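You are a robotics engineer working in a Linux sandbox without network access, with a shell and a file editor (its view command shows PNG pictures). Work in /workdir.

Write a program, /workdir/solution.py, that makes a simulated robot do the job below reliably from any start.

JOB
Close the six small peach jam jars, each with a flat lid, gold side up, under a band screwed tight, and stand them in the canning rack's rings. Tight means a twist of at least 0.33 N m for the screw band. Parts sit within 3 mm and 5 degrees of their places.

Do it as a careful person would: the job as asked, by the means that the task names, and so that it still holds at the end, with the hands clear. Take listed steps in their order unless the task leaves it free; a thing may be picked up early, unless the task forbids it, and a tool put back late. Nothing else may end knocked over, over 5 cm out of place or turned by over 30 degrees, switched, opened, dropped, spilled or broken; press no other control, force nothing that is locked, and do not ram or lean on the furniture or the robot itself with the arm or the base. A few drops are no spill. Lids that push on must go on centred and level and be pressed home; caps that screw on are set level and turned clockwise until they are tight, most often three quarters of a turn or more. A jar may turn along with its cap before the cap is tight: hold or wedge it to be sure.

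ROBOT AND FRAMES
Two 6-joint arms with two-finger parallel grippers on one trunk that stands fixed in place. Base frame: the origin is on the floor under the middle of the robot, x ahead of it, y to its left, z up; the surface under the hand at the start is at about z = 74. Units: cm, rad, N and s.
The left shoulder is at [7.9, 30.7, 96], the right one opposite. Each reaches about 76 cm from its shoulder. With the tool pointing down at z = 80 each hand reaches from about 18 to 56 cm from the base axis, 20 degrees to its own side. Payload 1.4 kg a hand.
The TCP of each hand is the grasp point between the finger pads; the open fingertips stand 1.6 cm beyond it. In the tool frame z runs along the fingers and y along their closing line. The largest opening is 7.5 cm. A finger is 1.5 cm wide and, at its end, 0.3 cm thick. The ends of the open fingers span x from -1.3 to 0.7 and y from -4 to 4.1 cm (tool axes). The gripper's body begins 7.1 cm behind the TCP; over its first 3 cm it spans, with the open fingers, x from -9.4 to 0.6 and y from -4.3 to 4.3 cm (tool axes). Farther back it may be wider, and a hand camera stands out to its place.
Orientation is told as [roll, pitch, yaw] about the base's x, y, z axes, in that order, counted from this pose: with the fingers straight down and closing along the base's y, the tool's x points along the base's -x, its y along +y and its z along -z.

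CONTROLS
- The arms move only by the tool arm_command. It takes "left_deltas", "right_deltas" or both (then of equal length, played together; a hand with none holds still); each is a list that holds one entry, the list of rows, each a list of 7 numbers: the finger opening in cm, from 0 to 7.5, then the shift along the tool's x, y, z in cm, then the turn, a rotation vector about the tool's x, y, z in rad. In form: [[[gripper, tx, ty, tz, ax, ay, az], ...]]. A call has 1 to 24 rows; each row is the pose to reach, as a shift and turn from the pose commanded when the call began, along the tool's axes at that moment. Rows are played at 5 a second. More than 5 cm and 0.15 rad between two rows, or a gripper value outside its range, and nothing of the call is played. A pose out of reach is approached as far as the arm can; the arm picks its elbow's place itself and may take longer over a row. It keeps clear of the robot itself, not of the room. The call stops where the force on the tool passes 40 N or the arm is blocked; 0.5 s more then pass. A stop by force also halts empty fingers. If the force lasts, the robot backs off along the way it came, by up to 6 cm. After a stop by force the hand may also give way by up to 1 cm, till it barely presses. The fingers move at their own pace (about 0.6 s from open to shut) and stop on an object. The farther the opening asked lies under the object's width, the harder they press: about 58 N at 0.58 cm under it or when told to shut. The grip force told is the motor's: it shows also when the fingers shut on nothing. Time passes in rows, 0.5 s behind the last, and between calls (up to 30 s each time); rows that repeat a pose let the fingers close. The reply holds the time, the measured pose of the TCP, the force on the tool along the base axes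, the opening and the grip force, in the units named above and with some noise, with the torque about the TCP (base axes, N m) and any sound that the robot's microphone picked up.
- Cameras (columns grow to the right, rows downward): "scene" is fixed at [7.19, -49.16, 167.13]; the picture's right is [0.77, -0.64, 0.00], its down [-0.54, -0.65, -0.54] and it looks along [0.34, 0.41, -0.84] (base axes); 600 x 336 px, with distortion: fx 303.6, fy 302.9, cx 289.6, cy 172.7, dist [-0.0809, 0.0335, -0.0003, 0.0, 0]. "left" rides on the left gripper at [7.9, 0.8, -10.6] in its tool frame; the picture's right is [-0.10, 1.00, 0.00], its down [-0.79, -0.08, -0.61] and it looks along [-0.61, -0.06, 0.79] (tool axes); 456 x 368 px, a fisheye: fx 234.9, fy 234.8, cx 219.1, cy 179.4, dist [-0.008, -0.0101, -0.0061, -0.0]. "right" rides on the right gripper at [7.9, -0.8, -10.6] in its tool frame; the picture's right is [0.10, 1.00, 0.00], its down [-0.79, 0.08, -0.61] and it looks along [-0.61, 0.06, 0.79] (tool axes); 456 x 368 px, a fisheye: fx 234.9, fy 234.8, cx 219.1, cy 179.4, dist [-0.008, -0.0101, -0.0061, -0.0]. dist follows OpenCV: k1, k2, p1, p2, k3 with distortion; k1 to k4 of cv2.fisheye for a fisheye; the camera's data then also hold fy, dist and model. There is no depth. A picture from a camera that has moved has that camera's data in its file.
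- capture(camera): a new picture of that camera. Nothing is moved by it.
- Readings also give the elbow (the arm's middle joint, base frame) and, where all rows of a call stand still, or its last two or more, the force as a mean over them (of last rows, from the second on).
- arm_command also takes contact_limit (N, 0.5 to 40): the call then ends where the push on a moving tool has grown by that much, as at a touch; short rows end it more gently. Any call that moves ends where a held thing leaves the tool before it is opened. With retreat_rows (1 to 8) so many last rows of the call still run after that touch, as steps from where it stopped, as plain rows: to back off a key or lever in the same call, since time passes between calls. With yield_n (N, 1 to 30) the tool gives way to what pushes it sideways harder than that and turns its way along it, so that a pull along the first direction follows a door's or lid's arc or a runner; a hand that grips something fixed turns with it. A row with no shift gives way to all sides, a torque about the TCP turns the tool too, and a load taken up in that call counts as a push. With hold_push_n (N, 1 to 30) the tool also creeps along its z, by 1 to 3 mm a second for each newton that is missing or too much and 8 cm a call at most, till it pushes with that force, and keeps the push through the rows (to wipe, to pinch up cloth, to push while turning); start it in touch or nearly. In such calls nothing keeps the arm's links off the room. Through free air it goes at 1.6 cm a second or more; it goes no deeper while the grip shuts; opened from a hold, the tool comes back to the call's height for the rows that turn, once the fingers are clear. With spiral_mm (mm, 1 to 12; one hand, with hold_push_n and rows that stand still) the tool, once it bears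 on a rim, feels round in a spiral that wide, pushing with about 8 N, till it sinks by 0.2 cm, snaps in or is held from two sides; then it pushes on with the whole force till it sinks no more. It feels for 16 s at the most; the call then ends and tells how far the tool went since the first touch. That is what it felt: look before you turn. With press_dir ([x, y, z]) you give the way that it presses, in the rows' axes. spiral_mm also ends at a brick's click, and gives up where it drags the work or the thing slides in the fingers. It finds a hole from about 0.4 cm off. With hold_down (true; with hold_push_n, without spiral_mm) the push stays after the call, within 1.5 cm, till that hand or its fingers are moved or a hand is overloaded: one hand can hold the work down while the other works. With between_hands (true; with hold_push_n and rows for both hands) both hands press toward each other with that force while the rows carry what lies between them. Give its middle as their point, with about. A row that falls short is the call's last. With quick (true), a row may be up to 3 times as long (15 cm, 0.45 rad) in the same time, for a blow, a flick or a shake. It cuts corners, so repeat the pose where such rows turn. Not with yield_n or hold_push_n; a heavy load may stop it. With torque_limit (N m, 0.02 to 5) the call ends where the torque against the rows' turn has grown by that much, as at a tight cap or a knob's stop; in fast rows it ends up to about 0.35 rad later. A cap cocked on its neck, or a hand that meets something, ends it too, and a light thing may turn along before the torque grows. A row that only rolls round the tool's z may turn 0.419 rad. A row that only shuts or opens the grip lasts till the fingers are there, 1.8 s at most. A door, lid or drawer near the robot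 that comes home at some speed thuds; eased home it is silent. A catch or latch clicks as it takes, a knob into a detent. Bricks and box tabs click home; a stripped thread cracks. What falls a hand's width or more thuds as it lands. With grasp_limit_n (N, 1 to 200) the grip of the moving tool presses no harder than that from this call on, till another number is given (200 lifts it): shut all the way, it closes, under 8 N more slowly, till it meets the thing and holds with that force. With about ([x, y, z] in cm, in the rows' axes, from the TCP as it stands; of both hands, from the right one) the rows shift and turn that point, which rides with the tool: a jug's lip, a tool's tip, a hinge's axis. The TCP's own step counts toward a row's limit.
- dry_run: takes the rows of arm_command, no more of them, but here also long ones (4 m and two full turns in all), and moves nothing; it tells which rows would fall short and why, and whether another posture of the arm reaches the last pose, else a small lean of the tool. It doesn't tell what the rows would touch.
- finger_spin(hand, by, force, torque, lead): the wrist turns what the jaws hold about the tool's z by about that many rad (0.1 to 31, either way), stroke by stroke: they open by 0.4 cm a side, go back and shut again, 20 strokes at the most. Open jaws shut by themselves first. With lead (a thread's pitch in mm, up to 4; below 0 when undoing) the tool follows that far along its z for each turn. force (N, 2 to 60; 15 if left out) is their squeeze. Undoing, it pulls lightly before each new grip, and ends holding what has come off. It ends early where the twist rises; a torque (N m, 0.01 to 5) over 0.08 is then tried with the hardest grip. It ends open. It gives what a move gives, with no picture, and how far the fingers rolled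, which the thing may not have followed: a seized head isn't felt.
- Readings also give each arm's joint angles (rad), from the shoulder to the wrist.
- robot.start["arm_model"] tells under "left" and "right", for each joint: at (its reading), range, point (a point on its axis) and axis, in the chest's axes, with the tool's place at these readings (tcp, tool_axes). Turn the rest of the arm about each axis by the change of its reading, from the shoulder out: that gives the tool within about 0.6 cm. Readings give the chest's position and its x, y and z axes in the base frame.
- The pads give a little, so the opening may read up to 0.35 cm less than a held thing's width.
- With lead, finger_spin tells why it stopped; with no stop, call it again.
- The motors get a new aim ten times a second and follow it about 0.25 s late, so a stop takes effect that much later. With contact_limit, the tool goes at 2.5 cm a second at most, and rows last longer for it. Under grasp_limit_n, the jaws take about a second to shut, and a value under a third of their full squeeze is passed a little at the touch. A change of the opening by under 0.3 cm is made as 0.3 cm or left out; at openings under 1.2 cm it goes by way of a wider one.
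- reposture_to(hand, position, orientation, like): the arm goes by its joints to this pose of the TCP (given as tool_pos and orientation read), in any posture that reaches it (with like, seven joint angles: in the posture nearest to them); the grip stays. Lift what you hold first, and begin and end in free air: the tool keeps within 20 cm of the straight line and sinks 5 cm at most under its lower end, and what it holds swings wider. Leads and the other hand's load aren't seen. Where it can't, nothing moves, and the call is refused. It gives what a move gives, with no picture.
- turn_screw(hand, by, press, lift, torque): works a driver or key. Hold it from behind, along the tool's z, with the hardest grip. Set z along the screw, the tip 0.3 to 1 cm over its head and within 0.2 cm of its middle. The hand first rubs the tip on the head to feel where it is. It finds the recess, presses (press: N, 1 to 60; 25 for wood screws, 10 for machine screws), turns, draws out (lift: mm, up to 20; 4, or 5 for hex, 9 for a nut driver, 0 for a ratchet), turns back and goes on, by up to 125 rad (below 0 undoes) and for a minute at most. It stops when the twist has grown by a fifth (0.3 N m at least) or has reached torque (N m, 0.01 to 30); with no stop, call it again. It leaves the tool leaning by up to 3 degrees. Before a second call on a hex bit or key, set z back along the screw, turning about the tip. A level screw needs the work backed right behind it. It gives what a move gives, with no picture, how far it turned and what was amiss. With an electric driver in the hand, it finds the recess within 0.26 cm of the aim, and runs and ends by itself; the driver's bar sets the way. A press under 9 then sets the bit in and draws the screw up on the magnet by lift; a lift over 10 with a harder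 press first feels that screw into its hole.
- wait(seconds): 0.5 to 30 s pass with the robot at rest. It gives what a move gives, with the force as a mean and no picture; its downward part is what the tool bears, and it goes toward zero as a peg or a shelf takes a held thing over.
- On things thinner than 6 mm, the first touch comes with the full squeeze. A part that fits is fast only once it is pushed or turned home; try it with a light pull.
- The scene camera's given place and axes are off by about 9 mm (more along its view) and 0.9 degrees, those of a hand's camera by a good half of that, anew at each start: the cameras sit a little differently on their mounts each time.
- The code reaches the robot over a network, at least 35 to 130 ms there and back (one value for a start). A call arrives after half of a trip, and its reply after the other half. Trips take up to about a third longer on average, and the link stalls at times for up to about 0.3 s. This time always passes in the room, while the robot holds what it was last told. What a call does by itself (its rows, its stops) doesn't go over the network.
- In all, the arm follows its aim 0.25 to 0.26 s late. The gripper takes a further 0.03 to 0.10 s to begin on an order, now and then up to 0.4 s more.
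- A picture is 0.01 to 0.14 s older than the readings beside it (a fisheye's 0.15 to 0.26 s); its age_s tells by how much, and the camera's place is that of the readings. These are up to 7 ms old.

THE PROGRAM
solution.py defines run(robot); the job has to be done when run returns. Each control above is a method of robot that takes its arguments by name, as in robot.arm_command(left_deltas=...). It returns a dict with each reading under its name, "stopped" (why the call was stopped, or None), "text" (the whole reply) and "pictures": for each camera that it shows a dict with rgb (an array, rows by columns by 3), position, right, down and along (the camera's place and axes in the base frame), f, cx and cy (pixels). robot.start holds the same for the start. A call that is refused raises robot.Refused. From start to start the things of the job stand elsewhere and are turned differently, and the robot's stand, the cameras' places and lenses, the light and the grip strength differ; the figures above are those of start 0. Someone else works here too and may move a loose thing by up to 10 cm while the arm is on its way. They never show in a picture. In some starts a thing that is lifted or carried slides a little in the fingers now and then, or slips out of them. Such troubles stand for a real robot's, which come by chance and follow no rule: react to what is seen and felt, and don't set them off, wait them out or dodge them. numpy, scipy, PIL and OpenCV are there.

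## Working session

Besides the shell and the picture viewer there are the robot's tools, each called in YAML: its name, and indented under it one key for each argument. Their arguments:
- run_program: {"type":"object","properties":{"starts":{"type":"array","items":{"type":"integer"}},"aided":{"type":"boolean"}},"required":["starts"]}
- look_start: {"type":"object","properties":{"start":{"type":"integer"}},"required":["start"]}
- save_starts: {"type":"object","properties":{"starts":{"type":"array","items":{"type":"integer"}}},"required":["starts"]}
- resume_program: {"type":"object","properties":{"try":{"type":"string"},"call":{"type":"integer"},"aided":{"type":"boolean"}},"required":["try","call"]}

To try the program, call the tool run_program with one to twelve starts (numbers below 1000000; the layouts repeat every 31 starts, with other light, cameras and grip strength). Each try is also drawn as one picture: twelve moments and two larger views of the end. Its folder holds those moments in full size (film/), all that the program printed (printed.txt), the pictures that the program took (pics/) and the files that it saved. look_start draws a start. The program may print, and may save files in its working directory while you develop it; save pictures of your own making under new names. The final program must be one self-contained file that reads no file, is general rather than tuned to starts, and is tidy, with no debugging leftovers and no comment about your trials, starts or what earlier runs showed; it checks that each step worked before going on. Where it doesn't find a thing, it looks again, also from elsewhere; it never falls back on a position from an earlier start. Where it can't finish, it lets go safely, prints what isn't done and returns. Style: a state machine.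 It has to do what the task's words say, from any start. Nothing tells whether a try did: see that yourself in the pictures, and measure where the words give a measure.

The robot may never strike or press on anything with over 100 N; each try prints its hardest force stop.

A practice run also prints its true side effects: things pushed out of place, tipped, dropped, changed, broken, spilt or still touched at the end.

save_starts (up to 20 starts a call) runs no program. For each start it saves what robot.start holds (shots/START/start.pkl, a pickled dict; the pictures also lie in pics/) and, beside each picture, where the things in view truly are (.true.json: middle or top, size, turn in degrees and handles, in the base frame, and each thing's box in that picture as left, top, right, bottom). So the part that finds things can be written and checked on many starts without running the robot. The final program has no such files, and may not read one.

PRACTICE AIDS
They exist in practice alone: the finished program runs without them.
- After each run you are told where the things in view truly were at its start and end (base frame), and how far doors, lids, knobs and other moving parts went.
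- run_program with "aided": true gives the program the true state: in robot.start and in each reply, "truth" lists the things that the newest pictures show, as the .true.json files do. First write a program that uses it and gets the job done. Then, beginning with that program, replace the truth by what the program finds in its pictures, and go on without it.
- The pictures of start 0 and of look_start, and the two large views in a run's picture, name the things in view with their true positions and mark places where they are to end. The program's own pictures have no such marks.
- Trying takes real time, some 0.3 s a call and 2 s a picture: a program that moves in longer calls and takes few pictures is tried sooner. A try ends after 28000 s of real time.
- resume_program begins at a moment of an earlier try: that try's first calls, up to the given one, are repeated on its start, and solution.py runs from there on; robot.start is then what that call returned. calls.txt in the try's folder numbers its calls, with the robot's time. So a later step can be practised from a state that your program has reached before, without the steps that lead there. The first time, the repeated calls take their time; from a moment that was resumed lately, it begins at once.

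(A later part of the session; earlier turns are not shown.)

```bash
cd /workdir && cat src/c_arm.py src/g_skills.py
```

```text
# ---------------------------------------------------------------- one arm

OPEN = 7.5
BASE_PITCH = -0.015      # the arms' feet usually stand tilted back by this much
FINGERTIPS = np.array([[0.63, -3.86, 1.12], [0.63, 3.86, 1.12]])    # their corners seen by the camera


class Setback(Exception):
    """A step did not work; the state machine looks again and decides anew."""


def strides(poses, speed, turn):
    """How many rows it takes from each pose to the next, at up to speed cm and turn rad a row."""
    steps = np.diff(poses, axis=0)
    return np.maximum(np.linalg.norm(steps[:, :3, 3], axis=1) / speed,
                      np.linalg.norm(steps[:, :3, :3], axis=(1, 2)) / np.sqrt(2) / turn) + 1e-6


def paced(way, speed):
    """Rows along a way (the pose for each share of it) that start and end gently, at up to speed cm a row."""
    cruise = int(np.ceil(6 * strides(way(np.linspace(0, 1, 7)), speed, 0.125).max()))
    paces = np.array([0.3, 0.7] + [1.0] * (cruise - 2) + [0.7, 0.3] if cruise > 1 else [0.6, 0.4])
    return way(np.cumsum(paces) / paces.sum())


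def line(A, B, speed):
    return paced(lambda share: between(A, B, share), speed)


class Arm:
    """An arm with its camera. Poses are true ones, as far as the calibration knows them."""

    def __init__(self, link, name):
        self.link, self.name = link, name
        start = link.reply
        self.chain = Chain(start["arm_model"][name], frame(np.array(start["chest axes"]).T, start["chest position"]))
        self.mount = self.read_mount = inverse(self.read_pose) @ Picture(start["pictures"][name]).read_pose
        self.hidden = None              # the pixels that the hand itself covers
        self.opening = OPEN
        self.load = 0.0                 # N, the weight that the hand bears
        self.aim = None                 # the commanded pose, while the hand presses
        self.hold = None
        self.rack_views, self.greys = [], []

    def reading(self, what):
        return self.link.reply[f"{self.name}_{what}"]

    @property
    def read_pose(self):
        R = Rotation.from_euler("xyz", self.reading("orientation")).as_matrix()
        return frame(R @ TOOL_DOWN, self.reading("tool_pos"))

    @property
    def joints(self):
        return self.chain.read_joints(self.read_pose)

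    @property
    def pose(self):
        return self.chain.true_pose(self.joints, self.load)

    @property
    def width(self):
        return self.reading("finger_gap")

    @property
    def force(self):
        """What the hand feels beside its load."""
        return self.reading("contact_force") + self.load * Z

    @property
    def touches(self):
        return self.force[2] > 5.5 or np.linalg.norm(self.force) > 12.0

    def look(self):
        time.sleep(0.5)                 # pictures are older than the readings, so the arm must have come to rest
        picture = Picture(self.link.call("capture", camera=self.name)["pictures"][self.name], hidden=self.hidden)
        picture.joints = self.chain.read_joints(picture.read_pose @ inverse(self.read_mount))
        picture.tool = self.chain.true_pose(picture.joints, self.load)
        picture.pose = picture.tool @ self.mount
        return picture

    def sweep(self, A, B, speed):
        """Rows from A to B on which all joints move evenly."""
        chain = self.chain
        a, b = chain.read_joints(inverse(chain.base) @ np.array([A, B]))
        return paced(lambda share: chain.base @ chain.read_pose(a + np.outer(share, b - a)), speed)

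    def play(self, poses, push=None, twist=0.0, load=None, **limit):
        """Follow the poses row by row; tells whether the given limit ended the move.

        The soft joints are aimed beyond the poses, so that they bear the load (N) and the fingertips press
        straight down with push (N, one number or one for each pose) and twist clockwise (N m)."""
        chain, poses = self.chain, np.array(poses)
        if not chain.reaches(poses, margin=-0.1, bend=0.02).all():
            raise Setback(f"a pose is out of the {self.name} arm's reach")
        origin = chain.aim(self.joints, -self.load) if self.aim is None else self.aim
        loads = np.interp(np.arange(len(poses)), [-1, min(3, len(poses) - 1)],
                          [self.load, self.load if load is None else load])
        aims = chain.aim(chain.true_joints(poses, loads), (0.0 if push is None else push) - loads, twist)
        aims = np.array([origin, *aims])
        counts = np.ceil(strides(aims, 4.5, 0.14))
        aims = np.vstack([between(A, B, np.arange(1, n + 1) / n) for A, B, n in zip(aims, aims[1:], counts)])
        self.aim, self.load = None, loads[-1]
        for first in range(0, len(aims), 24):
            part = aims[first:first + 24]
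            steps = inverse(origin) @ part
            if self.rows(np.c_[steps[:, :3, 3], rotvec(steps[:, :3, :3])], **limit):
                return True
            origin = part[-1]
        self.aim = None if push is None else origin
        return False

    def rows(self, rows, **options):
        rows = [[float(v) for v in (self.opening, *row)] for row in rows]
        stopped = self.link.call("arm_command", **{f"{self.name}_deltas": [rows]}, **options)["stopped"]
        if stopped and not ("torque_limit" in options and "torque" in stopped):
            raise Setback(stopped)
        return bool(stopped)

    def move(self, goal, speed=1.0, **options):
        """Go straight to the goal and come to rest there."""
        self.play([*line(self.pose, goal, speed), goal, goal], **options)

    def is_at(self, goal, within):
        """Whether the hand, or the foot of what it holds, is this near the goal: forward, sideways and up."""
        point = np.zeros(3) if self.hold is None else self.hold.in_tool[:3, 3]
        error = np.array([np.cross(goal[:3, 1], Z), goal[:3, 1], Z]) @ apply(goal - self.pose, point)
        return np.all(np.abs(error) < within) and np.linalg.norm(rotvec(goal[:3, :3] @ self.pose[:3, :3].T)) < 0.015

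    def settle(self, goal, within, tries=4):
        """Creep to the goal until the hand is there, or touches something."""
        for _ in range(tries):
            if self.is_at(goal, within) or self.touches:
                break
            self.move(goal)

    def descend(self, goal, step):
        """Go straight down in short steps, each of which mends the drift of the last; tells whether the way was free."""
        height = self.pose[2, 3] - goal[2, 3]
        for rest in np.linspace(height, 0, max(int(np.ceil(height / step)), 1) + 1)[1:]:
            self.move(raised(goal, rest), 0.6)
            if self.touches:
                return False
        return True

    def grip(self, opening, force=200):
        self.opening = opening
        self.rows(np.zeros((2, 6)), grasp_limit_n=force)

    # ---- calibration on the rack's grid of holes

    def note_rack(self, picture):
        """Keep what a picture tells of the camera's pose over the rack's grid."""
        self.greys.append(picture.bright)
        found = find_holes(picture)
        if found is None:
            return None
        pixels, cells, turn = found
        holes = np.c_[cells * HOLE_PITCH, np.zeros(len(cells))]
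        R = rot([0, 0, turn])
        guess = inverse(frame(R, np.mean(picture.on_plane(pixels, PLATE) - holes @ R.T, axis=0))) @ picture.pose

        def moved(x):
            return guess @ frame(rot(x[3:]), x[:3])

        fit = least_squares(lambda x: (picture.image_of(apply(inverse(moved(x)), holes)) - pixels).ravel(),
                            np.zeros(6), loss="soft_l1", f_scale=0.3)
        if np.median(np.abs(fit.fun)) > 0.25:
            return None
        camera = moved(fit.x)
        self.rack_views.append((picture.joints, camera, holes))
        return apply(picture.pose @ inverse(camera), holes)

    def calibrate(self, picture):
        """Fit the joints' offsets, the base and the camera's mount; returns the rack's pose, or None."""
        grey = np.median(self.greys, axis=0)
        tips = find_fingertips(grey, picture.image_of(apply(inverse(self.read_mount), FINGERTIPS)))
        chain, views = self.chain, self.rack_views
        joints, cameras = (np.array([view[k] for view in views]) for k in (0, 1))
        prior = np.r_[np.radians([0.3, 0.4, 2.5, 2.0, 2.5]), [0.5] * 3, [0.007] * 3, 0.6, 0.004, 0.008, 9, 9, 1]
        first = chain.true_pose(views[0][0]) @ self.mount @ inverse(views[0][1])
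        first = frame(rot([0, 0, rotvec(first[:3, :3])[2]]), [*first[:2, 3], PLATE])

        def adopt(x):
            chain.offsets = np.r_[0.0, x[:5]]
            self.mount = frame(rot(x[8:11]) @ self.read_mount[:3, :3], self.read_mount[:3, 3] + x[5:8])
            R = rot([x[12], x[13] + BASE_PITCH, 0])
            chain.base = frame(R, chain.shoulder - R @ chain.shoulder + x[11] * Z)
            return frame(rot([0, 0, x[16]]) @ first[:3, :3], first[:3, 3] + [x[14], x[15], 0])

        def align(grid):
            """For each view, the whole steps and quarter turns that lay its holes on the common grid."""
            shifts = []
            for q, camera, holes in views:
                seen = inverse(grid) @ chain.true_pose(q) @ self.mount @ inverse(camera)
                R = rot([0, 0, np.round(rotvec(seen[:3, :3])[2] / (np.pi / 2)) * np.pi / 2])
                middle = holes.mean(axis=0)
                steps = np.round((apply(seen, middle) - R @ middle) / HOLE_PITCH) * [1, 1, 0]
                shifts.append(frame(R, steps * HOLE_PITCH))
            return shifts

        def errors(x, shifts, trust):
            grid = adopt(x)
            E = inverse(chain.true_pose(joints)) @ grid @ np.array(shifts) @ cameras @ inverse(self.mount)
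            misses = np.c_[trust * E[:, :3, 3] / 0.06, rotvec(E[:, :3, :3]) / 0.002].ravel()
            fingers = (picture.image_of(apply(inverse(self.mount), FINGERTIPS)) - tips).ravel() / 0.25
            return np.concatenate([misses, fingers, x / prior])

        x = np.zeros(len(prior))
        for trust in (0.0, 0.3, 1.0):
            shifts = align(adopt(x))
            fit = least_squares(errors, x, args=(shifts, trust), loss="soft_l1", f_scale=2, x_scale=prior, max_nfev=12)
            x = fit.x
        self.misfit = float(np.sqrt(np.mean(fit.fun[:-len(prior)] ** 2)))
        self.hidden = gripper_mask(grey, tips)
        grid = adopt(x)
        rack = rack_in_grid(np.vstack([apply(shift, view[2]) for view, shift in zip(views, shifts)]))
        return None if rack is None or self.misfit > 2.5 else grid @ rack


def gripper_mask(grey, tips):
    """The pixels that the open hand hides, from the median of its pictures."""
    u, v = np.round(tips.mean(axis=0)).astype(int)
    level = (np.median(grey[v + 130:v + 170, u - 40:u + 40]) + np.median(grey[v - 60:v + 40, u - 30:u + 30])) / 2
    dark = grey < level
    dark[:int(tips[:, 1].min()) - 4] = False
    dark[v + 135:] = True
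    _, labels = cv2.connectedComponents(dark.astype(np.uint8))
    return cv2.dilate((labels == labels[-1, u]).astype(np.uint8), np.ones((5, 5), np.uint8)) > 0


def rack_in_grid(holes):
    """The rack's pose in a grid of which these holes were seen, or None if they leave it open."""
    cells = np.round(holes[:, :2] / HOLE_PITCH).astype(int)
    options = []
    for size, turn in ((HOLE_COUNT, 0.0), (HOLE_COUNT[::-1], np.pi / 2)):
        middle = np.median(cells, axis=0).astype(int) - size // 2
        for step in np.ndindex(13, 13):
            low = middle + np.array(step) - 6
            inside = np.all((cells >= low) & (cells < low + size), axis=1).sum()
            options.append((inside, *(low + (size - 1) / 2) * HOLE_PITCH, turn))
    (count, x, y, turn), (second, *_) = sorted(options, reverse=True)[:2]
    return frame(rot([0, 0, turn]), [x, y, 0]) if count >= second + 3 and count > 0.9 * len(cells) else None


class Link:
    """The robot, with its newest readings."""

    def __init__(self, robot):
        self.robot, self.reply = robot, dict(robot.start)

    def call(self, control, **arguments):
        try:
            reply = getattr(self.robot, control)(**arguments)
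        except self.robot.Refused as refusal:
            raise Setback(f"{control} was refused: {refusal}") from None
        self.reply.update(reply)
        return reply


# ---------------------------------------------------------------- handling the things

LID_SEAT = 9.65         # heights over a jar's foot: of its lid's foot,
THREAD_START = 9.3      # of a band's foot where its thread begins to take,
THREAD_END = 8.6        # and where it is home
THREAD_PITCH = 0.62
TWIST = 0.56            # N m as the wrists read it, which leaves a margin for their friction
VICE_LEAN, VICE_TIP = np.pi / 2, 1.3


def held_pose(arm):
    return arm.pose @ arm.hold.in_tool


def locate(scene, arm, thing, axes=(), distance=20.0):
    """Measure a thing's place from close by, from several sides if need be; returns the picture that told."""
    cameras = []
    for view in scene.viewpoints(arm, thing, distance, axes):
        camera = apply(view, arm.mount[:3, 3])
        if any(np.linalg.norm(camera - other) < 7.0 for other in cameras) or not try_to_go(scene, arm, view):
            continue
        picture = arm.look()
        fit = fit_shape(picture, thing.kind.shape, upright(thing.place), reach=12.0)
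        painted = paint_share(picture, thing.kind, fit.place) or 0.0
        if fit.support > 0.6 and fit.seen > 0.6 and painted > 0.4 and gap(fit.place, thing.place) < 1.5:
            thing.place = fit.place
            return picture
        cameras.append(camera)
        if len(cameras) == 3:
            break
    raise Setback(f"the {thing.kind.name} is not where it was")


def last_look(picture, thing):
    """Make sure from just above that the thing is still in its place; returns that place as it now appears."""
    fit = fit_shape(picture, thing.kind.shape, upright(thing.place), reach=9.0, height=0.05)
    if fit.support > 0.35 and gap(fit.place, thing.place) < (0.35 if thing.kind in JARS else 0.8):
        return fit.place
    place = find_jam(picture, thing.place) if thing.kind in JARS else None
    if place is None or gap(place, thing.place) > 0.8:
        raise Setback(f"the {thing.kind.name} has moved")
    return place


def check_hold(arm, picture):
    """Measure how a held lid or band sits in the fingers, in which it may have slid or tipped."""
    hold, shape = arm.hold, arm.hold.thing.kind.shape
    expected = picture.tool @ hold.in_tool
    fit = fit_shape(picture, shape, expected, reach=10.0, height=0.03)
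    if fit.support < 0.6:
        starts = (raised(turned(expected, rot(tip * picture.tool[:3, 1])), slide)
                  for slide, tip in product((0.0, -0.3, -0.6), (0.0, -0.1, 0.1, -0.2, 0.2)))
        slid = max((fit_shape(picture, shape, start, 12.0, 0.2, 0.05) for start in starts), key=lambda fit: fit.support)
        fit = slid if slid.support > fit.support + 0.12 else fit
    if fit.support < 0.4:
        raise Setback(f"the {hold.thing.kind.name} does not sit well in the fingers")
    hold.in_tool = inverse(picture.tool) @ fit.pose


def check_width(arm, kind):
    if abs(arm.width - (2 * kind.radius - 0.2)) > 0.4:
        raise Setback(f"the {arm.name} hand does not hold the {kind.name}")


def reach_round(arm, goal):
    """Lower the open hand round a thing; a fingertip that lands on its rim is set further out."""
    for _ in range(5):
        if arm.descend(goal, 1.8):
            arm.settle(goal, [0.2, 0.15, 0.12])
        if not arm.touches or arm.pose[2, 3] < goal[2, 3] + 0.25:
            return
        lever = 100 * (goal[:3, 0] @ arm.reading("wrist_torque")) / min(goal[:3, 2] @ arm.force, -1.0)
        if abs(lever) < 2.0:
            break
        goal = shifted(goal, goal[:3, 1] * ((arm.pose - goal)[:3, 3] @ goal[:3, 1] + 0.14 * np.sign(lever)))
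        above = raised(goal, arm.pose[2, 3] - goal[2, 3] + 0.6)
        arm.move(above)
        arm.settle(above, [0.2, 0.05, 0.3])
    raise Setback(f"the {arm.name} hand has met something")


def grasp(scene, arm, hold, swing):
    """Come down on a thing and grip it where it stands."""
    thing, kind = hold.thing, hold.thing.kind
    locate(scene, arm, thing, axes=[hold.pose(arm, thing.place, swing)[:3, :3]])
    hover = raised(hold.pose(arm, thing.place, swing), kind.hover)
    go(scene, arm, hover)
    arm.settle(hover, [0.3, 0.15, 0.3])
    shift, across = last_look(arm.look(), thing) - thing.place, hover[:3, 1]
    sideways = across * (shift @ across)
    thing.place = thing.place + sideways + (0.0 if kind in JARS else 0.5) * (shift - sideways)
    goal = hold.pose(arm, thing.place, swing)
    arm.settle(raised(goal, kind.hover), [0.3, 0.05, 0.4])
    reach_round(arm, goal)
    arm.grip(0.0, kind.squeeze)
    check_width(arm, kind)
    hold.in_tool[:3, 3] = apply(inverse(arm.pose), thing.place) * [1, 0, 1]
    hold.origin = thing.place, swing
    arm.hold = hold


def lift(scene, arm):
    hold = arm.hold
    arm.move(scene.lifted(arm, hold, *hold.origin), load=hold.thing.kind.weight)
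    check_width(arm, hold.thing.kind)


def take(scene, arm, hold, swing):
    grasp(scene, arm, hold, swing)
    lift(scene, arm)
    if hold.thing.kind not in JARS:
        check_hold(arm, arm.look())


def let_go(arm, height):
    arm.grip(OPEN)
    arm.hold = None
    arm.move(raised(arm.pose, height), load=0.0)


def lower(arm, place, swing, within):
    """Stand the held thing this near its place, let that bear the weight only then, and withdraw."""
    hold, kind = arm.hold, arm.hold.thing.kind
    goal = hold.pose(arm, place, swing)
    for attempt in range(4):
        if attempt:
            arm.move(raised(goal, 0.9), load=kind.weight)
        if arm.descend(raised(goal, 0.6), 1.0):
            arm.settle(raised(goal, 0.6), [within, 0.7 * within, 0.25])
            arm.descend(goal, 0.35)
        if arm.pose[2, 3] - goal[2, 3] > 1.5:
            raise Setback(f"something is in the way of the {kind.name}")
        arm.play([raised(arm.pose, -0.1)] * 6, load=0.0)
        if gap(held_pose(arm)[:3, 3], place) < within:
            break
    hold.thing.place, hold.thing.off = np.r_[held_pose(arm)[:2, 3], place[2]], None
    let_go(arm, kind.hover)


def set_down(scene, arm, place, swing):
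    hold = arm.hold
    go(scene, arm, scene.lifted(arm, hold, place, swing))
    check_width(arm, hold.thing.kind)
    if scene.ring_at(place) is None:
        return lower(arm, place, swing, 0.5)
    picture = arm.look()
    if is_astray(scene.rack, rack_holes(picture)):
        raise Setback("the rack has moved")
    shift = rack_shift(picture, scene.rack, place)
    place = place if shift is None else place + shift
    arm.settle(raised(hold.pose(arm, place, swing), scene.lift(place) - 0.6), [0.12, 0.12, 0.3])
    lower(arm, place, swing, 0.1)


def nudge(scene, arm, hold, swing, shift):
    """Move a thing a little way where it stands."""
    grasp(scene, arm, hold, swing)
    place = hold.thing.place + shift
    arm.move(raised(hold.pose(arm, place, swing), 1.0), speed=0.5, load=hold.thing.kind.weight)
    lower(arm, place, swing, 0.1)


def measure_in_ring(scene, arm, jar):
    """How far a jar stands off its ring's middle, measured against the holes round it."""
    picture = locate(scene, arm, jar, distance=25.0)
    ring = scene.ring_at(jar.place)
    if ring is None:
        raise Setback("the jar does not stand in a ring")
    shift = rack_shift(picture, scene.rack, ring)
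    return (jar.place - ring - (0.0 if shift is None else shift)) * [1, 1, 0]


def hover_over(scene, arm, jar, height, swing):
    """Bring the held lid or band exactly over a jar, with its foot this high over the jar's."""
    hold = arm.hold
    check_hold(arm, locate(scene, arm, jar, axes=[hold.pose(arm, jar.place, swing)[:3, :3]]))
    go(scene, arm, hold.pose(arm, jar.place + (height + 1.0) * Z, swing))
    arm.settle(hold.pose(arm, jar.place + height * Z, swing), [0.08, 0.05, 0.15], tries=6)


def press_down(arm, push):
    """Press with the held thing where it is; returns the height that its foot comes to."""
    arm.play([arm.pose] * 3, push=np.array([0.5, 1.0, 1.0]) * push)
    return held_pose(arm)[2, 3]


def ease_off(arm):
    arm.play([arm.pose] * 2, push=0.0)
    arm.aim = None


def lay_lid(scene, arm, jar, swing):
    """Lay the held lid on the jar's rim, once it is felt to rest there."""
    hold = arm.hold
    hover_over(scene, arm, jar, LID_SEAT + 1.0, swing)
    seen = find_jam(arm.look(), jar.place)
    if seen is not None and gap(seen, jar.place) > 0.7:
        raise Setback("the jar has moved")
    arm.descend(hold.pose(arm, jar.place + LID_SEAT * Z, swing), 0.5)
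    height = (held_pose(arm)[2, 3] if arm.touches else press_down(arm, 5.0)) - jar.place[2]
    ease_off(arm)
    if not -0.4 < height - LID_SEAT < 1.2:
        raise Setback("the lid finds no jar under it")
    hold.thing.place = jar.place + LID_SEAT * Z
    jar.kind = LIDDED_JAR
    let_go(arm, 3.0)


def centre_lid(scene, arm, hold, jar, swing):
    """A lid settles in the middle of the rim; one that has stayed on its edge is moved there."""
    lid = hold.thing
    for _ in range(3):
        locate(scene, arm, lid)
        if gap(lid.place, jar.place) < 0.25:
            break
        nudge(scene, arm, Hold(lid, hold.lean), swing, (jar.place - lid.place) * [1, 1, 0])
    jar.place[:2] = lid.place[:2]


def seat_band(scene, arm, jar, swing):
    """Set the held band level over the lid, down on the jar's thread."""
    hold = arm.hold
    for _ in range(3):
        hover_over(scene, arm, jar, LIDDED_JAR.height + 0.4, swing)
        arm.descend(hold.pose(arm, jar.place + THREAD_START * Z, swing), 0.4)
        height = press_down(arm, 8.0) - jar.place[2]
        if abs(height - THREAD_START) < 0.35:
            return
        ease_off(arm)
        arm.move(raised(arm.pose, 2.5))
    raise Setback("the band does not go over the lid")


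def along_thread(arm, start, swings):
    """The poses that turn the held band through these swings, about its own axis and down its thread."""
    return raised(arm.hold.pose(arm, start, swings), (swings - swings[0]) * THREAD_PITCH / (2 * np.pi))


def turn_band(arm, stroke):
    """Turn the held band on to the thread of the standing jar, which is pressed on the table meanwhile."""
    swings = np.linspace(stroke[0], stroke[-1], int((stroke[0] - stroke[-1]) / 0.12) + 2)
    poses = along_thread(arm, held_pose(arm)[:3, 3], swings)
    arm.play([*poses[1:], poses[-1]], push=8.0, twist=0.05)
    ease_off(arm)


def vice_poses(arm, jar, place, swing):
    """The poses by which a level hand comes to a jar in the air: its entry, its halt and its grip."""
    grip = Hold(jar, VICE_LEAN, VICE_TIP).pose(arm, place, swing)
    back = -grip[..., :3, 2]
    entry = shifted(Hold(jar, VICE_LEAN - 0.25, VICE_TIP).pose(arm, place, swing), 15.0 * back + 2.0 * Z)
    return np.stack([entry, shifted(grip, 5.5 * back), grip], axis=-3)


def plan_meeting(scene, turner, holder, jar):
    """Where one hand can hold the jar by its band in the air and the other by its body."""
    places = np.array(list(product(np.arange(22.0, 49.0, 2.0), np.arange(-46.0, -6.0, 2.0), TABLE + np.array([12, 14, 16.5]))))
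    swings = np.array([0.0, 0.15, -0.15, 0.3, -0.3])
    costs = (gap(places, jar.place) / 4 + np.abs(holder.chain.distance_to(places) - 62) + 2 * places[:, 2]
             + np.abs(turner.chain.distance_to(places) - 28))
    for place in places[np.argsort(costs)]:
        good = scene.allows(holder, vice_poses(holder, jar, place, swings), jar, margin=1.0)
        stroke = scene.stroke(turner, turner.hold, place, jar) if good.any() else []
        if len(stroke) >= 16:
            return place, swings[good][0], stroke
    raise Setback("the hands find no place to meet")


def grip_jar_body(holder, jar, place, swing):
    """Close the level hand, from its halt, round the jar that the other hand holds out."""
    holder.settle(vice_poses(holder, jar, place, swing)[1], [0.25, 0.12, 0.3])
    place = find_jam(holder.look(), place)
    if place is None:
        raise Setback("the jar does not hang from its band")
    _, halt, grip = vice_poses(holder, jar, place, swing)
    holder.settle(halt, [0.25, 0.08, 0.3])
    for share in (0.35, 0.7, 1.0):
        holder.move(between(halt, grip, share), 0.8)
        if holder.touches:
            raise Setback(f"the {holder.name} hand has met something")
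    holder.settle(grip, [0.2, 0.15, 0.2])
    holder.grip(0.0)
    check_width(holder, OPEN_JAR)


def twist_band(turner, holder, stroke):
    """Turn the band on the held jar till it is tight or the stroke ends; tells whether it is tight."""
    poses = along_thread(turner, held_pose(turner)[:3, 3], np.arange(stroke[0], stroke[-1] - 0.05, -0.03))
    if not turner.play(poses[2:-6:2], torque_limit=0.25):
        return False
    tight = False
    for pose in poses[np.argmin(np.linalg.norm(poses[:, :3, :3] - turner.pose[:3, :3], axis=(1, 2))) + 1:]:
        turner.play([pose] * 3, push=0.0)
        tight = (turner.reading("wrist_torque")[2] - holder.reading("wrist_torque")[2]) / 2 > TWIST
        if tight:
            break
    ease_off(turner)
    return tight


def tighten(scene, turner, holder):
    """Screw the band tight in the air: one hand turns it while the other holds the jar."""
    jar = turner.hold.thing
    place, swing, stroke = plan_meeting(scene, turner, holder, jar)
    entry, halt, _ = vice_poses(holder, jar, place, swing)
    start = turner.hold.pose(turner, place, stroke[0])
    for _ in range(4):
        go(scene, turner, start)
        turner.settle(start, 0.15)
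        if is_home(holder):
            with scene.keeping_out(place, 11.0, TABLE + 60):
                go(scene, holder, entry)
        holder.move(halt, speed=2.0)
        try:
            grip_jar_body(holder, jar, place, swing)
            if twist_band(turner, holder, stroke):
                jar.kind = CLOSED_JAR
        finally:
            holder.grip(OPEN)
            holder.move(halt)
            holder.move(entry, speed=2.0)
        if jar.kind is CLOSED_JAR:
            break
    with scene.keeping_out(place, 11.0, TABLE + 60):
        go_home(scene, holder)
    if jar.kind is not CLOSED_JAR:
        raise Setback("the band does not get tight")


def put_back(scene, arm, skip=0):
    """Set the held thing down where it was taken, or else on a free spot near there."""
    hold, (origin, _) = arm.hold, arm.hold.origin
    if hold.thing.kind not in JARS:
        hold.in_tool = Hold(hold.thing, hold.lean).in_tool      # the table levels it if it has tipped
    places, spare = scene.spots(hold.thing)
    for place in [origin, *best_apart(places, gap(places, origin) - 2 * np.minimum(spare, 4.0), 40)][skip:]:
        for swing in scene.swings(arm, hold, place)[:3]:
            if scene.route(arm, arm.pose, scene.lifted(arm, hold, place, swing), hold) is not None:
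                return set_down(scene, arm, place, swing)
    raise Setback(f"there is no place for the {hold.thing.kind.name}")
```

```bash
cd /workdir && cat src/e_plan.py src/h_choose.py
```

```text
# ---------------------------------------------------------------- planning grips and ways

COUNT = 6
RING_TOP = TABLE + 3.2
TABLE_SPACE = (45.0, 0.0), 100.0, TABLE + 11.5      # a column that holds all the things, wherever they are
RINGS = np.array([[x, y, RACK_FLOOR - PLATE] for x in (-9.65, 0.0, 9.65) for y in (-4.8, 4.8)])
HOLD = np.array([-0.3, 0.0, 0.75])          # a held thing's axis goes through this point of the tool
TIP_CORNERS = np.array([[0.65, 0.0, 1.6], [-1.0, 0.0, 1.6]])
SIGHT = np.array([-0.26, 0.0, 0.966])       # the middle of the camera's clear view, in the tool's axes,
SIGHT_PAST = np.array([-0.14, 0.0, 0.99])   # and of its view past a held thing
LEANS = (0.3, 0.45, 0.15, 0.6, 0.75, 0.0, 0.9, 1.05, -0.3, -0.45, -0.6)
SWINGS = np.array([0.0, 0.25, -0.25, 0.5, -0.5, 0.8, -0.8, 1.1, -1.1, 1.45, -1.45, 1.8, -1.8])
BENDS = (0.55, 0.25)                        # of the elbow: a stretched arm moves less exactly
FULL_STROKE = np.linspace(1.9, -1.9, 20)


def hand_points():
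    """Points on the open hand with its wrist and camera, in the tool's frame."""
    points = [(x, 0.0, -12.4) for x in (0.0, 2.0, 4.0, 6.0)]
    points += product((6.9, 9.7), (-2.2, 0.0, 2.2), (-13.7, -10.8))
    for z, back, side in ((1.6, -1.0, 4.1), (0.0, -2.3, 4.3), (-2.0, -3.9, 4.7), (-3.5, -5.4, 5.4),
                          (-5.0, -9.4, 7.2), (-7.0, -9.4, 7.2), (-9.0, -9.4, 4.5)):
        across = (-side, side) if z > -6 else np.linspace(-side, side, 5)
        points += product(np.linspace(back, 0.65, int((0.65 - back) / 2.5) + 2), across, [z])
    wrist = [circle(r, z, 8) - [4.4, 0, 0] for r, z in ((3, -13), (3, -17), (3.5, -21), (4.5, -25), (4.5, -29))]
    return np.vstack([points, *wrist])


HAND = hand_points()
LEEWAY = np.minimum(0.05 + 0.15 * (1.6 - HAND[:, 2]), 0.9)


class Hold:
    """A thing and its pose in the tool's frame."""

    def __init__(self, thing, lean, tip=None):
        self.thing, self.lean = thing, lean
        R = tool_axes(0.0, lean)
        if tip is None:
            ground = TABLE if thing.place[2] < BOARD - 0.5 else BOARD
            tip = max(thing.kind.tip, ground + 0.1 - thing.place[2])
        self.in_tool = frame(R.T, HOLD + R[2] * (min((TIP_CORNERS - HOLD) @ R[2]) - tip))
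        self.origin = None              # the place and the swing at which it was taken

    def pose(self, arm, place, swing):
        """The tool's pose with the thing upright at this place, swung off the line from the shoulder."""
        return frame(about("z", arm.chain.heading_to(place) + swing), place) @ inverse(self.in_tool)

    @property
    def points(self):
        kind = self.thing.kind
        return apply(self.in_tool, np.vstack([circle(kind.radius, z, 12) for z in np.linspace(0, kind.height, 3)]))


@dataclass
class Move:
    """A plan to carry a thing to a place."""
    arm: Arm
    hold: Hold
    pick: float         # the tool's swing where it takes the thing
    place: np.ndarray
    drop: float         # and where it puts it


def covered_kind(known, looks_banded, spare_bands):
    """How far on a covered jar is. A band is hard to tell from afar, so the number of loose ones must agree."""
    if known is OPEN_JAR or (known is BANDED_JAR and not looks_banded and spare_bands > 0):
        return LIDDED_JAR
    return BANDED_JAR if known is LIDDED_JAR and looks_banded and spare_bands < 0 else known


class Scene:
    """What stands on the table and round it, and the free ways between."""

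    def __init__(self):
        self.rack, self.ledge = upright([60.0, 8.0, PLATE]), 16.5       # until they are measured
        self.things = []
        self.posts = []
        self.barriers = []              # upright columns to keep out of: place, radius and top
        self.footholds = []             # every place where a thing has stood: the table is there

    def of(self, *kinds):
        return [thing for thing in self.things if thing.kind in kinds]

    @property
    def rings(self):
        return apply(self.rack, RINGS)

    def ring_at(self, place):
        return next((ring for ring in self.rings if gap(ring, place) < 2.0), None)

    def update(self, known, seen):
        """Take over what a survey has found, with what is known of those things; tells whether all were found."""
        jars = [thing for thing in seen if thing.kind in JARS][:COUNT]
        spare_bands = sum(thing.kind is SCREW_BAND for thing in seen) - sum(old.kind in JARS[:2] for old in known)
        for thing in sorted(seen, key=lambda thing: min((gap(thing.place, old.place) for old in known), default=0)):
            alike = [old for old in known if old.kind is thing.kind or (old.kind in JARS and thing.kind in JARS)]
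            old = min(alike, key=lambda old: gap(old.place, thing.place), default=None)
            if old is None or gap(old.place, thing.place) > 12.0:
                old = Thing(BANDED_JAR if thing.kind is CLOSED_JAR else thing.kind, thing.place)
            known = [other for other in known if other is not old]
            if thing.kind in JARS[1:]:
                thing.kind = covered_kind(old.kind, thing.kind is CLOSED_JAR, spare_bands)
            thing.troubles, thing.off = old.troubles, old.off if gap(old.place, thing.place) < 0.8 else None
        for jar in jars:
            jar.place[2] = TABLE if self.ring_at(jar.place) is None else RACK_FLOOR
        lids, bands = (COUNT - sum(jar.kind in kinds for jar in jars) for kinds in (JARS[1:], JARS[2:]))
        loose = [thing for thing in seen if thing.kind is FLAT_LID][:lids] + [thing for thing in seen if thing.kind is SCREW_BAND][:bands]
        self.things = jars + loose
        for thing in self.things:
            marks = self.posts if thing.place[2] > BOARD else self.footholds
            if all(gap(thing.place, mark) > 3.0 for mark in marks):
                marks.append(thing.place)
        return len(self.things) == COUNT + lids + bands

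    @contextmanager
    def keeping_out(self, place, radius, top):
        self.barriers.append((place, radius, top))
        try:
            yield
        finally:
            self.barriers.pop()

    @contextmanager
    def supposing(self, thing, place, kind=None):
        """For planning ahead: the scene with one thing elsewhere, or further on."""
        before = thing.place, thing.kind
        thing.place, thing.kind = place, kind or thing.kind
        try:
            yield
        finally:
            thing.place, thing.kind = before

    def room(self, points, without=None, floor=True):
        """How far each point is from the nearest obstacle, but for the thing left out."""
        x, y, z = np.moveaxis(points, -1, 0).copy()
        along, across, _ = np.moveaxis(np.abs(apply(inverse(self.rack), points)), -1, 0)
        rack = np.minimum(np.maximum(along - 14.2, across - 9.2), np.maximum(along - 17, across - 4))
        room = np.minimum.reduce([
            np.maximum(rack, z - RING_TOP),
            np.maximum(x - self.ledge, np.abs(z - np.mean(LEDGE_LEVELS)) - np.ptp(LEDGE_LEVELS) / 2),
            np.maximum(np.interp(y, *self.back()) + 0.4 * (z - TABLE) - x, np.abs(y - self.rack[1, 3]) - 38),
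            z - TABLE + (0 if floor else 99)])
        columns = [(thing.place, thing.kind.radius, thing.top[2]) for thing in self.things if thing is not without]
        columns += [(post, 6.3, BOARD) for post in self.posts] + [((6, side), 6.0, 101.0) for side in (-30, 30)]
        low, high = np.array([[x.min(), y.min(), z.min()], [x.max(), y.max(), z.max()]]) + [[-3], [3]]
        for (u, v, *_), radius, top in columns + self.barriers:
            if low[2] < top and low[0] - radius < u < high[0] + radius and low[1] - radius < v < high[1] + radius:
                room = np.minimum(room, np.maximum(np.sqrt((x - u) ** 2 + (y - v) ** 2) - radius, z - top))
        return room

    def back(self):
        """For each y, the x up to which the table is free: the card stands behind the rack and the things."""
        ys = np.arange(-60.0, 80.0, 2.0)
        marks = np.array([self.rack[:3, 3], *self.footholds, *self.posts])
        behind_things = np.where(np.abs(ys[:, None] - marks[:, 1]) < 11, marks[:, 0] + 6.0, 0).max(axis=1)
        return ys, np.maximum(behind_things, self.rack[0, 3] + np.abs(self.rack[0, :2]) @ [16.0, 9.2] + 5.5)

    def allows(self, arm, poses, without=None, margin=0.0, bend=BENDS[1]):
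        """For each run of poses: whether the arm reaches them all and the hand touches nothing there."""
        good = arm.chain.reaches(poses, bend=bend).all(axis=-1)
        if good.any():
            points = apply(poses[good].reshape(-1, 4, 4), HAND)
            good[good] = (self.room(points, without) >= LEEWAY + margin).reshape(good.sum(), -1).all(axis=1)
        return good

    def swings(self, arm, hold, place, bend=BENDS[1]):
        """The swings at which the hand can come down to hold a thing at this place, and lift it."""
        heights = np.linspace(0, max(self.lift(place), hold.thing.kind.hover) + 0.8, 3)
        poses = np.stack([raised(hold.pose(arm, place, SWINGS), height) for height in heights], axis=1)
        return list(SWINGS[self.allows(arm, poses, hold.thing, bend=bend)])

    def stroke(self, arm, hold, place, without, height=0.0):
        """The longest clockwise run of swings through which the hand can turn what it holds at this place."""
        poses = hold.pose(arm, place, FULL_STROKE)
        good = self.allows(arm, np.stack([poses, raised(poses, height)], axis=1), without)
        runs = np.split(np.arange(len(good)), np.flatnonzero(~good))
        return max((list(FULL_STROKE[run[good[run]]]) for run in runs), key=len)

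    def lifted(self, arm, hold, place, swing):
        """The pose at which a thing is just clear of its place, and of the ledge."""
        forward = max(0.0, self.ledge + hold.thing.kind.radius + 1.8 - place[0])
        return shifted(hold.pose(arm, place, swing), [forward, 0.0, self.lift(place)])

    def lift(self, place):
        return 2.5 if self.ring_at(place) is None else RING_TOP + 1.3 - RACK_FLOOR

    def route(self, arm, start, goal, hold=None):
        """The rows of the lowest free way from start to goal, or None."""
        chain, ends = arm.chain, np.array([start, goal])
        points, load = (HAND, None) if hold is None else (np.vstack([HAND, hold.points]), hold.thing)
        heavy = load is not None and load.kind in JARS
        radii, least = chain.distance_to(ends[:, :3, 3]), self.room(apply(ends, points), load).min(axis=1)

        def over(T, level, limit):
            """T at this level, drawn in to this radius and leant forward as far as the reach demands."""
            out, radius = (T[:3, 3] - chain.shoulder) * [1, 1, 0], chain.distance_to(T[:3, 3])
            place = [*(chain.shoulder + out * np.clip(radius, 23, limit) / radius)[:2], level]
            leans = np.outer(np.arange(0.0, 0.35 if heavy else 0.8, 0.1), np.cross(out, Z) / radius)
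            poses = frame(Rotation.from_rotvec(leans).as_matrix() @ T[:3, :3], place)
            return next(iter(poses[chain.reaches(poses, margin=0.02, bend=0.2)]), None)

        makeshift = None
        for rise, limit in [(None, 99), *product((0, 3, 6, 9, 12, 16), (99, 60, 52, 44, 36))]:
            if radii.max() < limit < 99:
                continue
            vias = [] if rise is None else [over(T, ends[:, 2, 3].max() + rise, limit) for T in ends]
            if any(V is None for V in vias):
                continue
            marks = [start, *(V for V, T in zip(vias, ends) if np.linalg.norm(V[:3, 3] - T[:3, 3]) > 0.5), goal]
            rows = np.vstack([arm.sweep(A, B, 2.5 if heavy else 3.5) for A, B in zip(marks, marks[1:])])
            room = self.room(apply(rows, points), load).min(axis=1) + 0.15
            travelled = np.linalg.norm(rows[:, None, :3, 3] - ends[:, :3, 3], axis=-1)
            if np.all(room >= np.minimum((least + 0.15 * travelled).min(axis=1), 1.8)):
                return rows
            if makeshift is None and np.all(room >= min(least.min(), 1.8)):
                makeshift = rows
        return makeshift

    def viewpoints(self, arm, thing, distance, axes):
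        """Free poses from which the camera sees the thing's top unhidden; those with the given axes first."""
        lean, swing = np.array(sorted(product(LEANS, SWINGS), key=lambda wish: abs(wish[0] - 0.1) + 0.4 * abs(wish[1]))).T
        R = np.repeat([*axes, *tool_axes(arm.chain.heading_to(thing.place) + swing, lean)], 2, axis=0)
        sights = np.outer(np.resize([distance, distance + 7], len(R)), SIGHT_PAST if arm.hold else SIGHT) + arm.mount[:3, 3]
        poses = frame(R, thing.top - np.einsum("nij,nj->ni", R, sights))
        for T in poses[arm.chain.reaches(poses)]:
            rays = np.linspace(thing.top + circle(2.5, 0, 6), apply(T, arm.mount[:3, 3]), 20)[3:]
            if self.allows(arm, T[None, None], margin=1.2)[0] and self.room(rays, thing).min() > 0:
                yield T

    def spots(self, thing):
        """Free places on the table for a thing, with the room to spare round it."""
        low, high = np.min(self.footholds + self.posts, axis=0), np.max(self.footholds + self.posts, axis=0)
        low[0] = min(low[0], self.rack[0, 3] - np.abs(self.rack[0, :2]) @ [14.0, 9.2] + 3.0)
        xs, ys = np.arange(low[0] - 0.5, high[0], 1.0), np.arange(low[1], high[1], 1.0)
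        places = np.stack(np.meshgrid(xs, ys, [TABLE]), -1).reshape(-1, 3)
        spare = np.minimum(self.room(places - 9 * Z, thing, floor=False), places[:, 0] - self.ledge) - thing.kind.radius
        return places[spare > 1.0], spare[spare > 1.0]

    def moves(self, arms, thing, places):
        """For each of these places in turn, the handiest move of the thing to it, if one of the arms can manage it.

        After trouble with the thing, the move is done another way."""
        def handy(arm, hold, place):
            easy = self.swings(arm, hold, place, BENDS[0])
            return [(0.6 * abs(swing) + (swing not in easy), swing) for swing in easy[:3] or self.swings(arm, hold, place)[:3]]

        grips = [(arm, hold, handy(arm, hold, thing.place)) for arm, hold in product(arms, [Hold(thing, lean) for lean in LEANS])]
        grips = [grip for grip in grips if grip[2]]
        ideal = 0.3 if thing.kind in JARS else 0.0      # flat things are measured best from straight above
        for place in places if grips else ():
            options = [(a + b + abs(hold.lean - ideal) + 0.2 * arms.index(arm), Move(arm, hold, pick, place, drop))
                       for arm, hold, picks in grips for (a, pick), (b, drop) in product(picks, handy(arm, hold, place))]
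            best = (move for _, move in sorted(options, key=lambda option: option[0])[:20])
            yield from list(islice(filter(self.has_route, best), 1 + thing.troubles % 4))[-1:]

    def has_route(self, move):
        arm, hold = move.arm, move.hold
        ends = self.lifted(arm, hold, hold.thing.place, move.pick), self.lifted(arm, hold, move.place, move.drop)
        return self.route(arm, *ends, hold) is not None


def best_apart(places, costs, count, apart=3.0):
    """The cheapest places that are not too near each other."""
    for _ in range(count):
        if not np.isfinite(costs).any():
            return
        place = places[np.argmin(costs)]
        costs = np.where(gap(places, place) < apart, np.inf, costs)
        yield place


# ---------------------------------------------------------------- choosing the next move

class Planner:
    """Finds moves for the two arms. The right hand turns the bands, pointing straight down."""

    def __init__(self, scene, left, right):
        self.scene, self.left, self.right = scene, left, right

    def nearer_first(self, place):
        return sorted((self.left, self.right), key=lambda arm: arm.chain.distance_to(place))

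    def by_ease(self, kind):
        return sorted(self.scene.of(kind), key=lambda thing: (thing.troubles, self.right.chain.distance_to(thing.place)))

    def work_stroke(self, jar):
        """The swings through which a band can be turned on the jar where it stands; none if they are too few."""
        if self.scene.ring_at(jar.place) is not None or self.right.chain.distance_to(jar.place) > 44:
            return []
        hold = Hold(Thing(SCREW_BAND, jar.place), 0.0)
        stroke = self.scene.stroke(self.right, hold, jar.place + THREAD_END * Z, jar, height=3.5)
        return stroke if len(stroke) >= 14 else []

    def band_onto(self, jar, bands=None):
        """A move of a band on to the jar with the grip that can go on to turn it, or None."""
        stroke = self.work_stroke(jar)
        for band in bands or self.by_ease(SCREW_BAND):
            hold = Hold(band, 0.0)
            for pick in self.scene.swings(self.right, hold, band.place, BENDS[0])[band.troubles:band.troubles + 3]:
                move = Move(self.right, hold, pick, jar.place + THREAD_START * Z, stroke[0])
                if self.scene.has_route(move):
                    return move
        return None

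    def band_anyhow(self, jar):
        return self.band_onto(jar) or self.first_move(self.by_ease(SCREW_BAND), jar.place + THREAD_START * Z)

    def lid_onto(self, jar):
        return self.first_move(self.by_ease(FLAT_LID), jar.place + LID_SEAT * Z)

    def first_move(self, things, place):
        for thing in things:
            for move in self.scene.moves(self.nearer_first(thing.place), thing, [place]):
                return move
        return None

    def relay(self, thing, cost, usable, wise, count=20):
        """A move of the thing to the cheapest free spot at which it is usable and wise to have it, or None."""
        scene = self.scene

        def holds_at(place, test):
            with scene.supposing(thing, place):
                return test()

        places, spare = scene.spots(thing)
        costs = cost(places, self.left.chain.distance_to(places), self.right.chain.distance_to(places)) - np.minimum(spare, 7.0)
        spots = best_apart(places, np.where(gap(places, thing.place) > 2.5, costs, np.inf), count)
        moves = scene.moves(self.nearer_first(thing.place), thing, (place for place in spots if holds_at(place, usable)))
        return next((move for move in moves if holds_at(move.place, wise)), None)

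    def bring_jar(self, jar, foresight):
        """A move of the jar to where it can be closed; with foresight, only to where nothing then blocks the rest."""
        def cost(places, left, right):
            ease = 0.15 * np.abs(right - 30) + 0.3 * np.maximum(left - 52, 0)
            return np.where((right > 17) & (right < 43), ease, np.inf)

        def wise():
            lid = jar.kind is not OPEN_JAR or self.lid_onto(jar)
            band = jar.kind is BANDED_JAR or self.band_anyhow(jar)
            with self.scene.supposing(jar, jar.place, CLOSED_JAR):
                return lid and band and self.to_ring(jar)

        return self.relay(jar, cost, lambda: self.work_stroke(jar), wise if foresight else lambda: True)

    def bring_out(self, things, usable):
        """A move of an awkwardly placed thing into the open, to where it is usable, or None."""
        def cost(places, left, right):
            cramped = np.maximum(self.scene.ledge + 12 - places[:, 0], 0)
            return np.where(np.minimum(left, right) < 55, 0.2 * np.maximum(left, right) + cramped, np.inf)

        moves = (self.relay(thing, cost, lambda: True, lambda: usable(thing), count=60) for thing in things)
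        return next(filter(None, moves), None)

    def to_ring(self, jar):
        """A move of the jar into its ring or else a free one: the far ones first, since the hand comes in low."""
        scene = self.scene
        own = scene.ring_at(jar.place)
        free = [ring for ring in scene.rings if all(gap(ring, other.place) > 6.0 for other in scene.things if other is not jar)]
        for ring in [own] if own is not None else sorted(free, key=lambda ring: -self.left.chain.distance_to(ring)):
            for move in scene.moves(self.nearer_first(ring), jar, [ring]):
                return move
        return None
```

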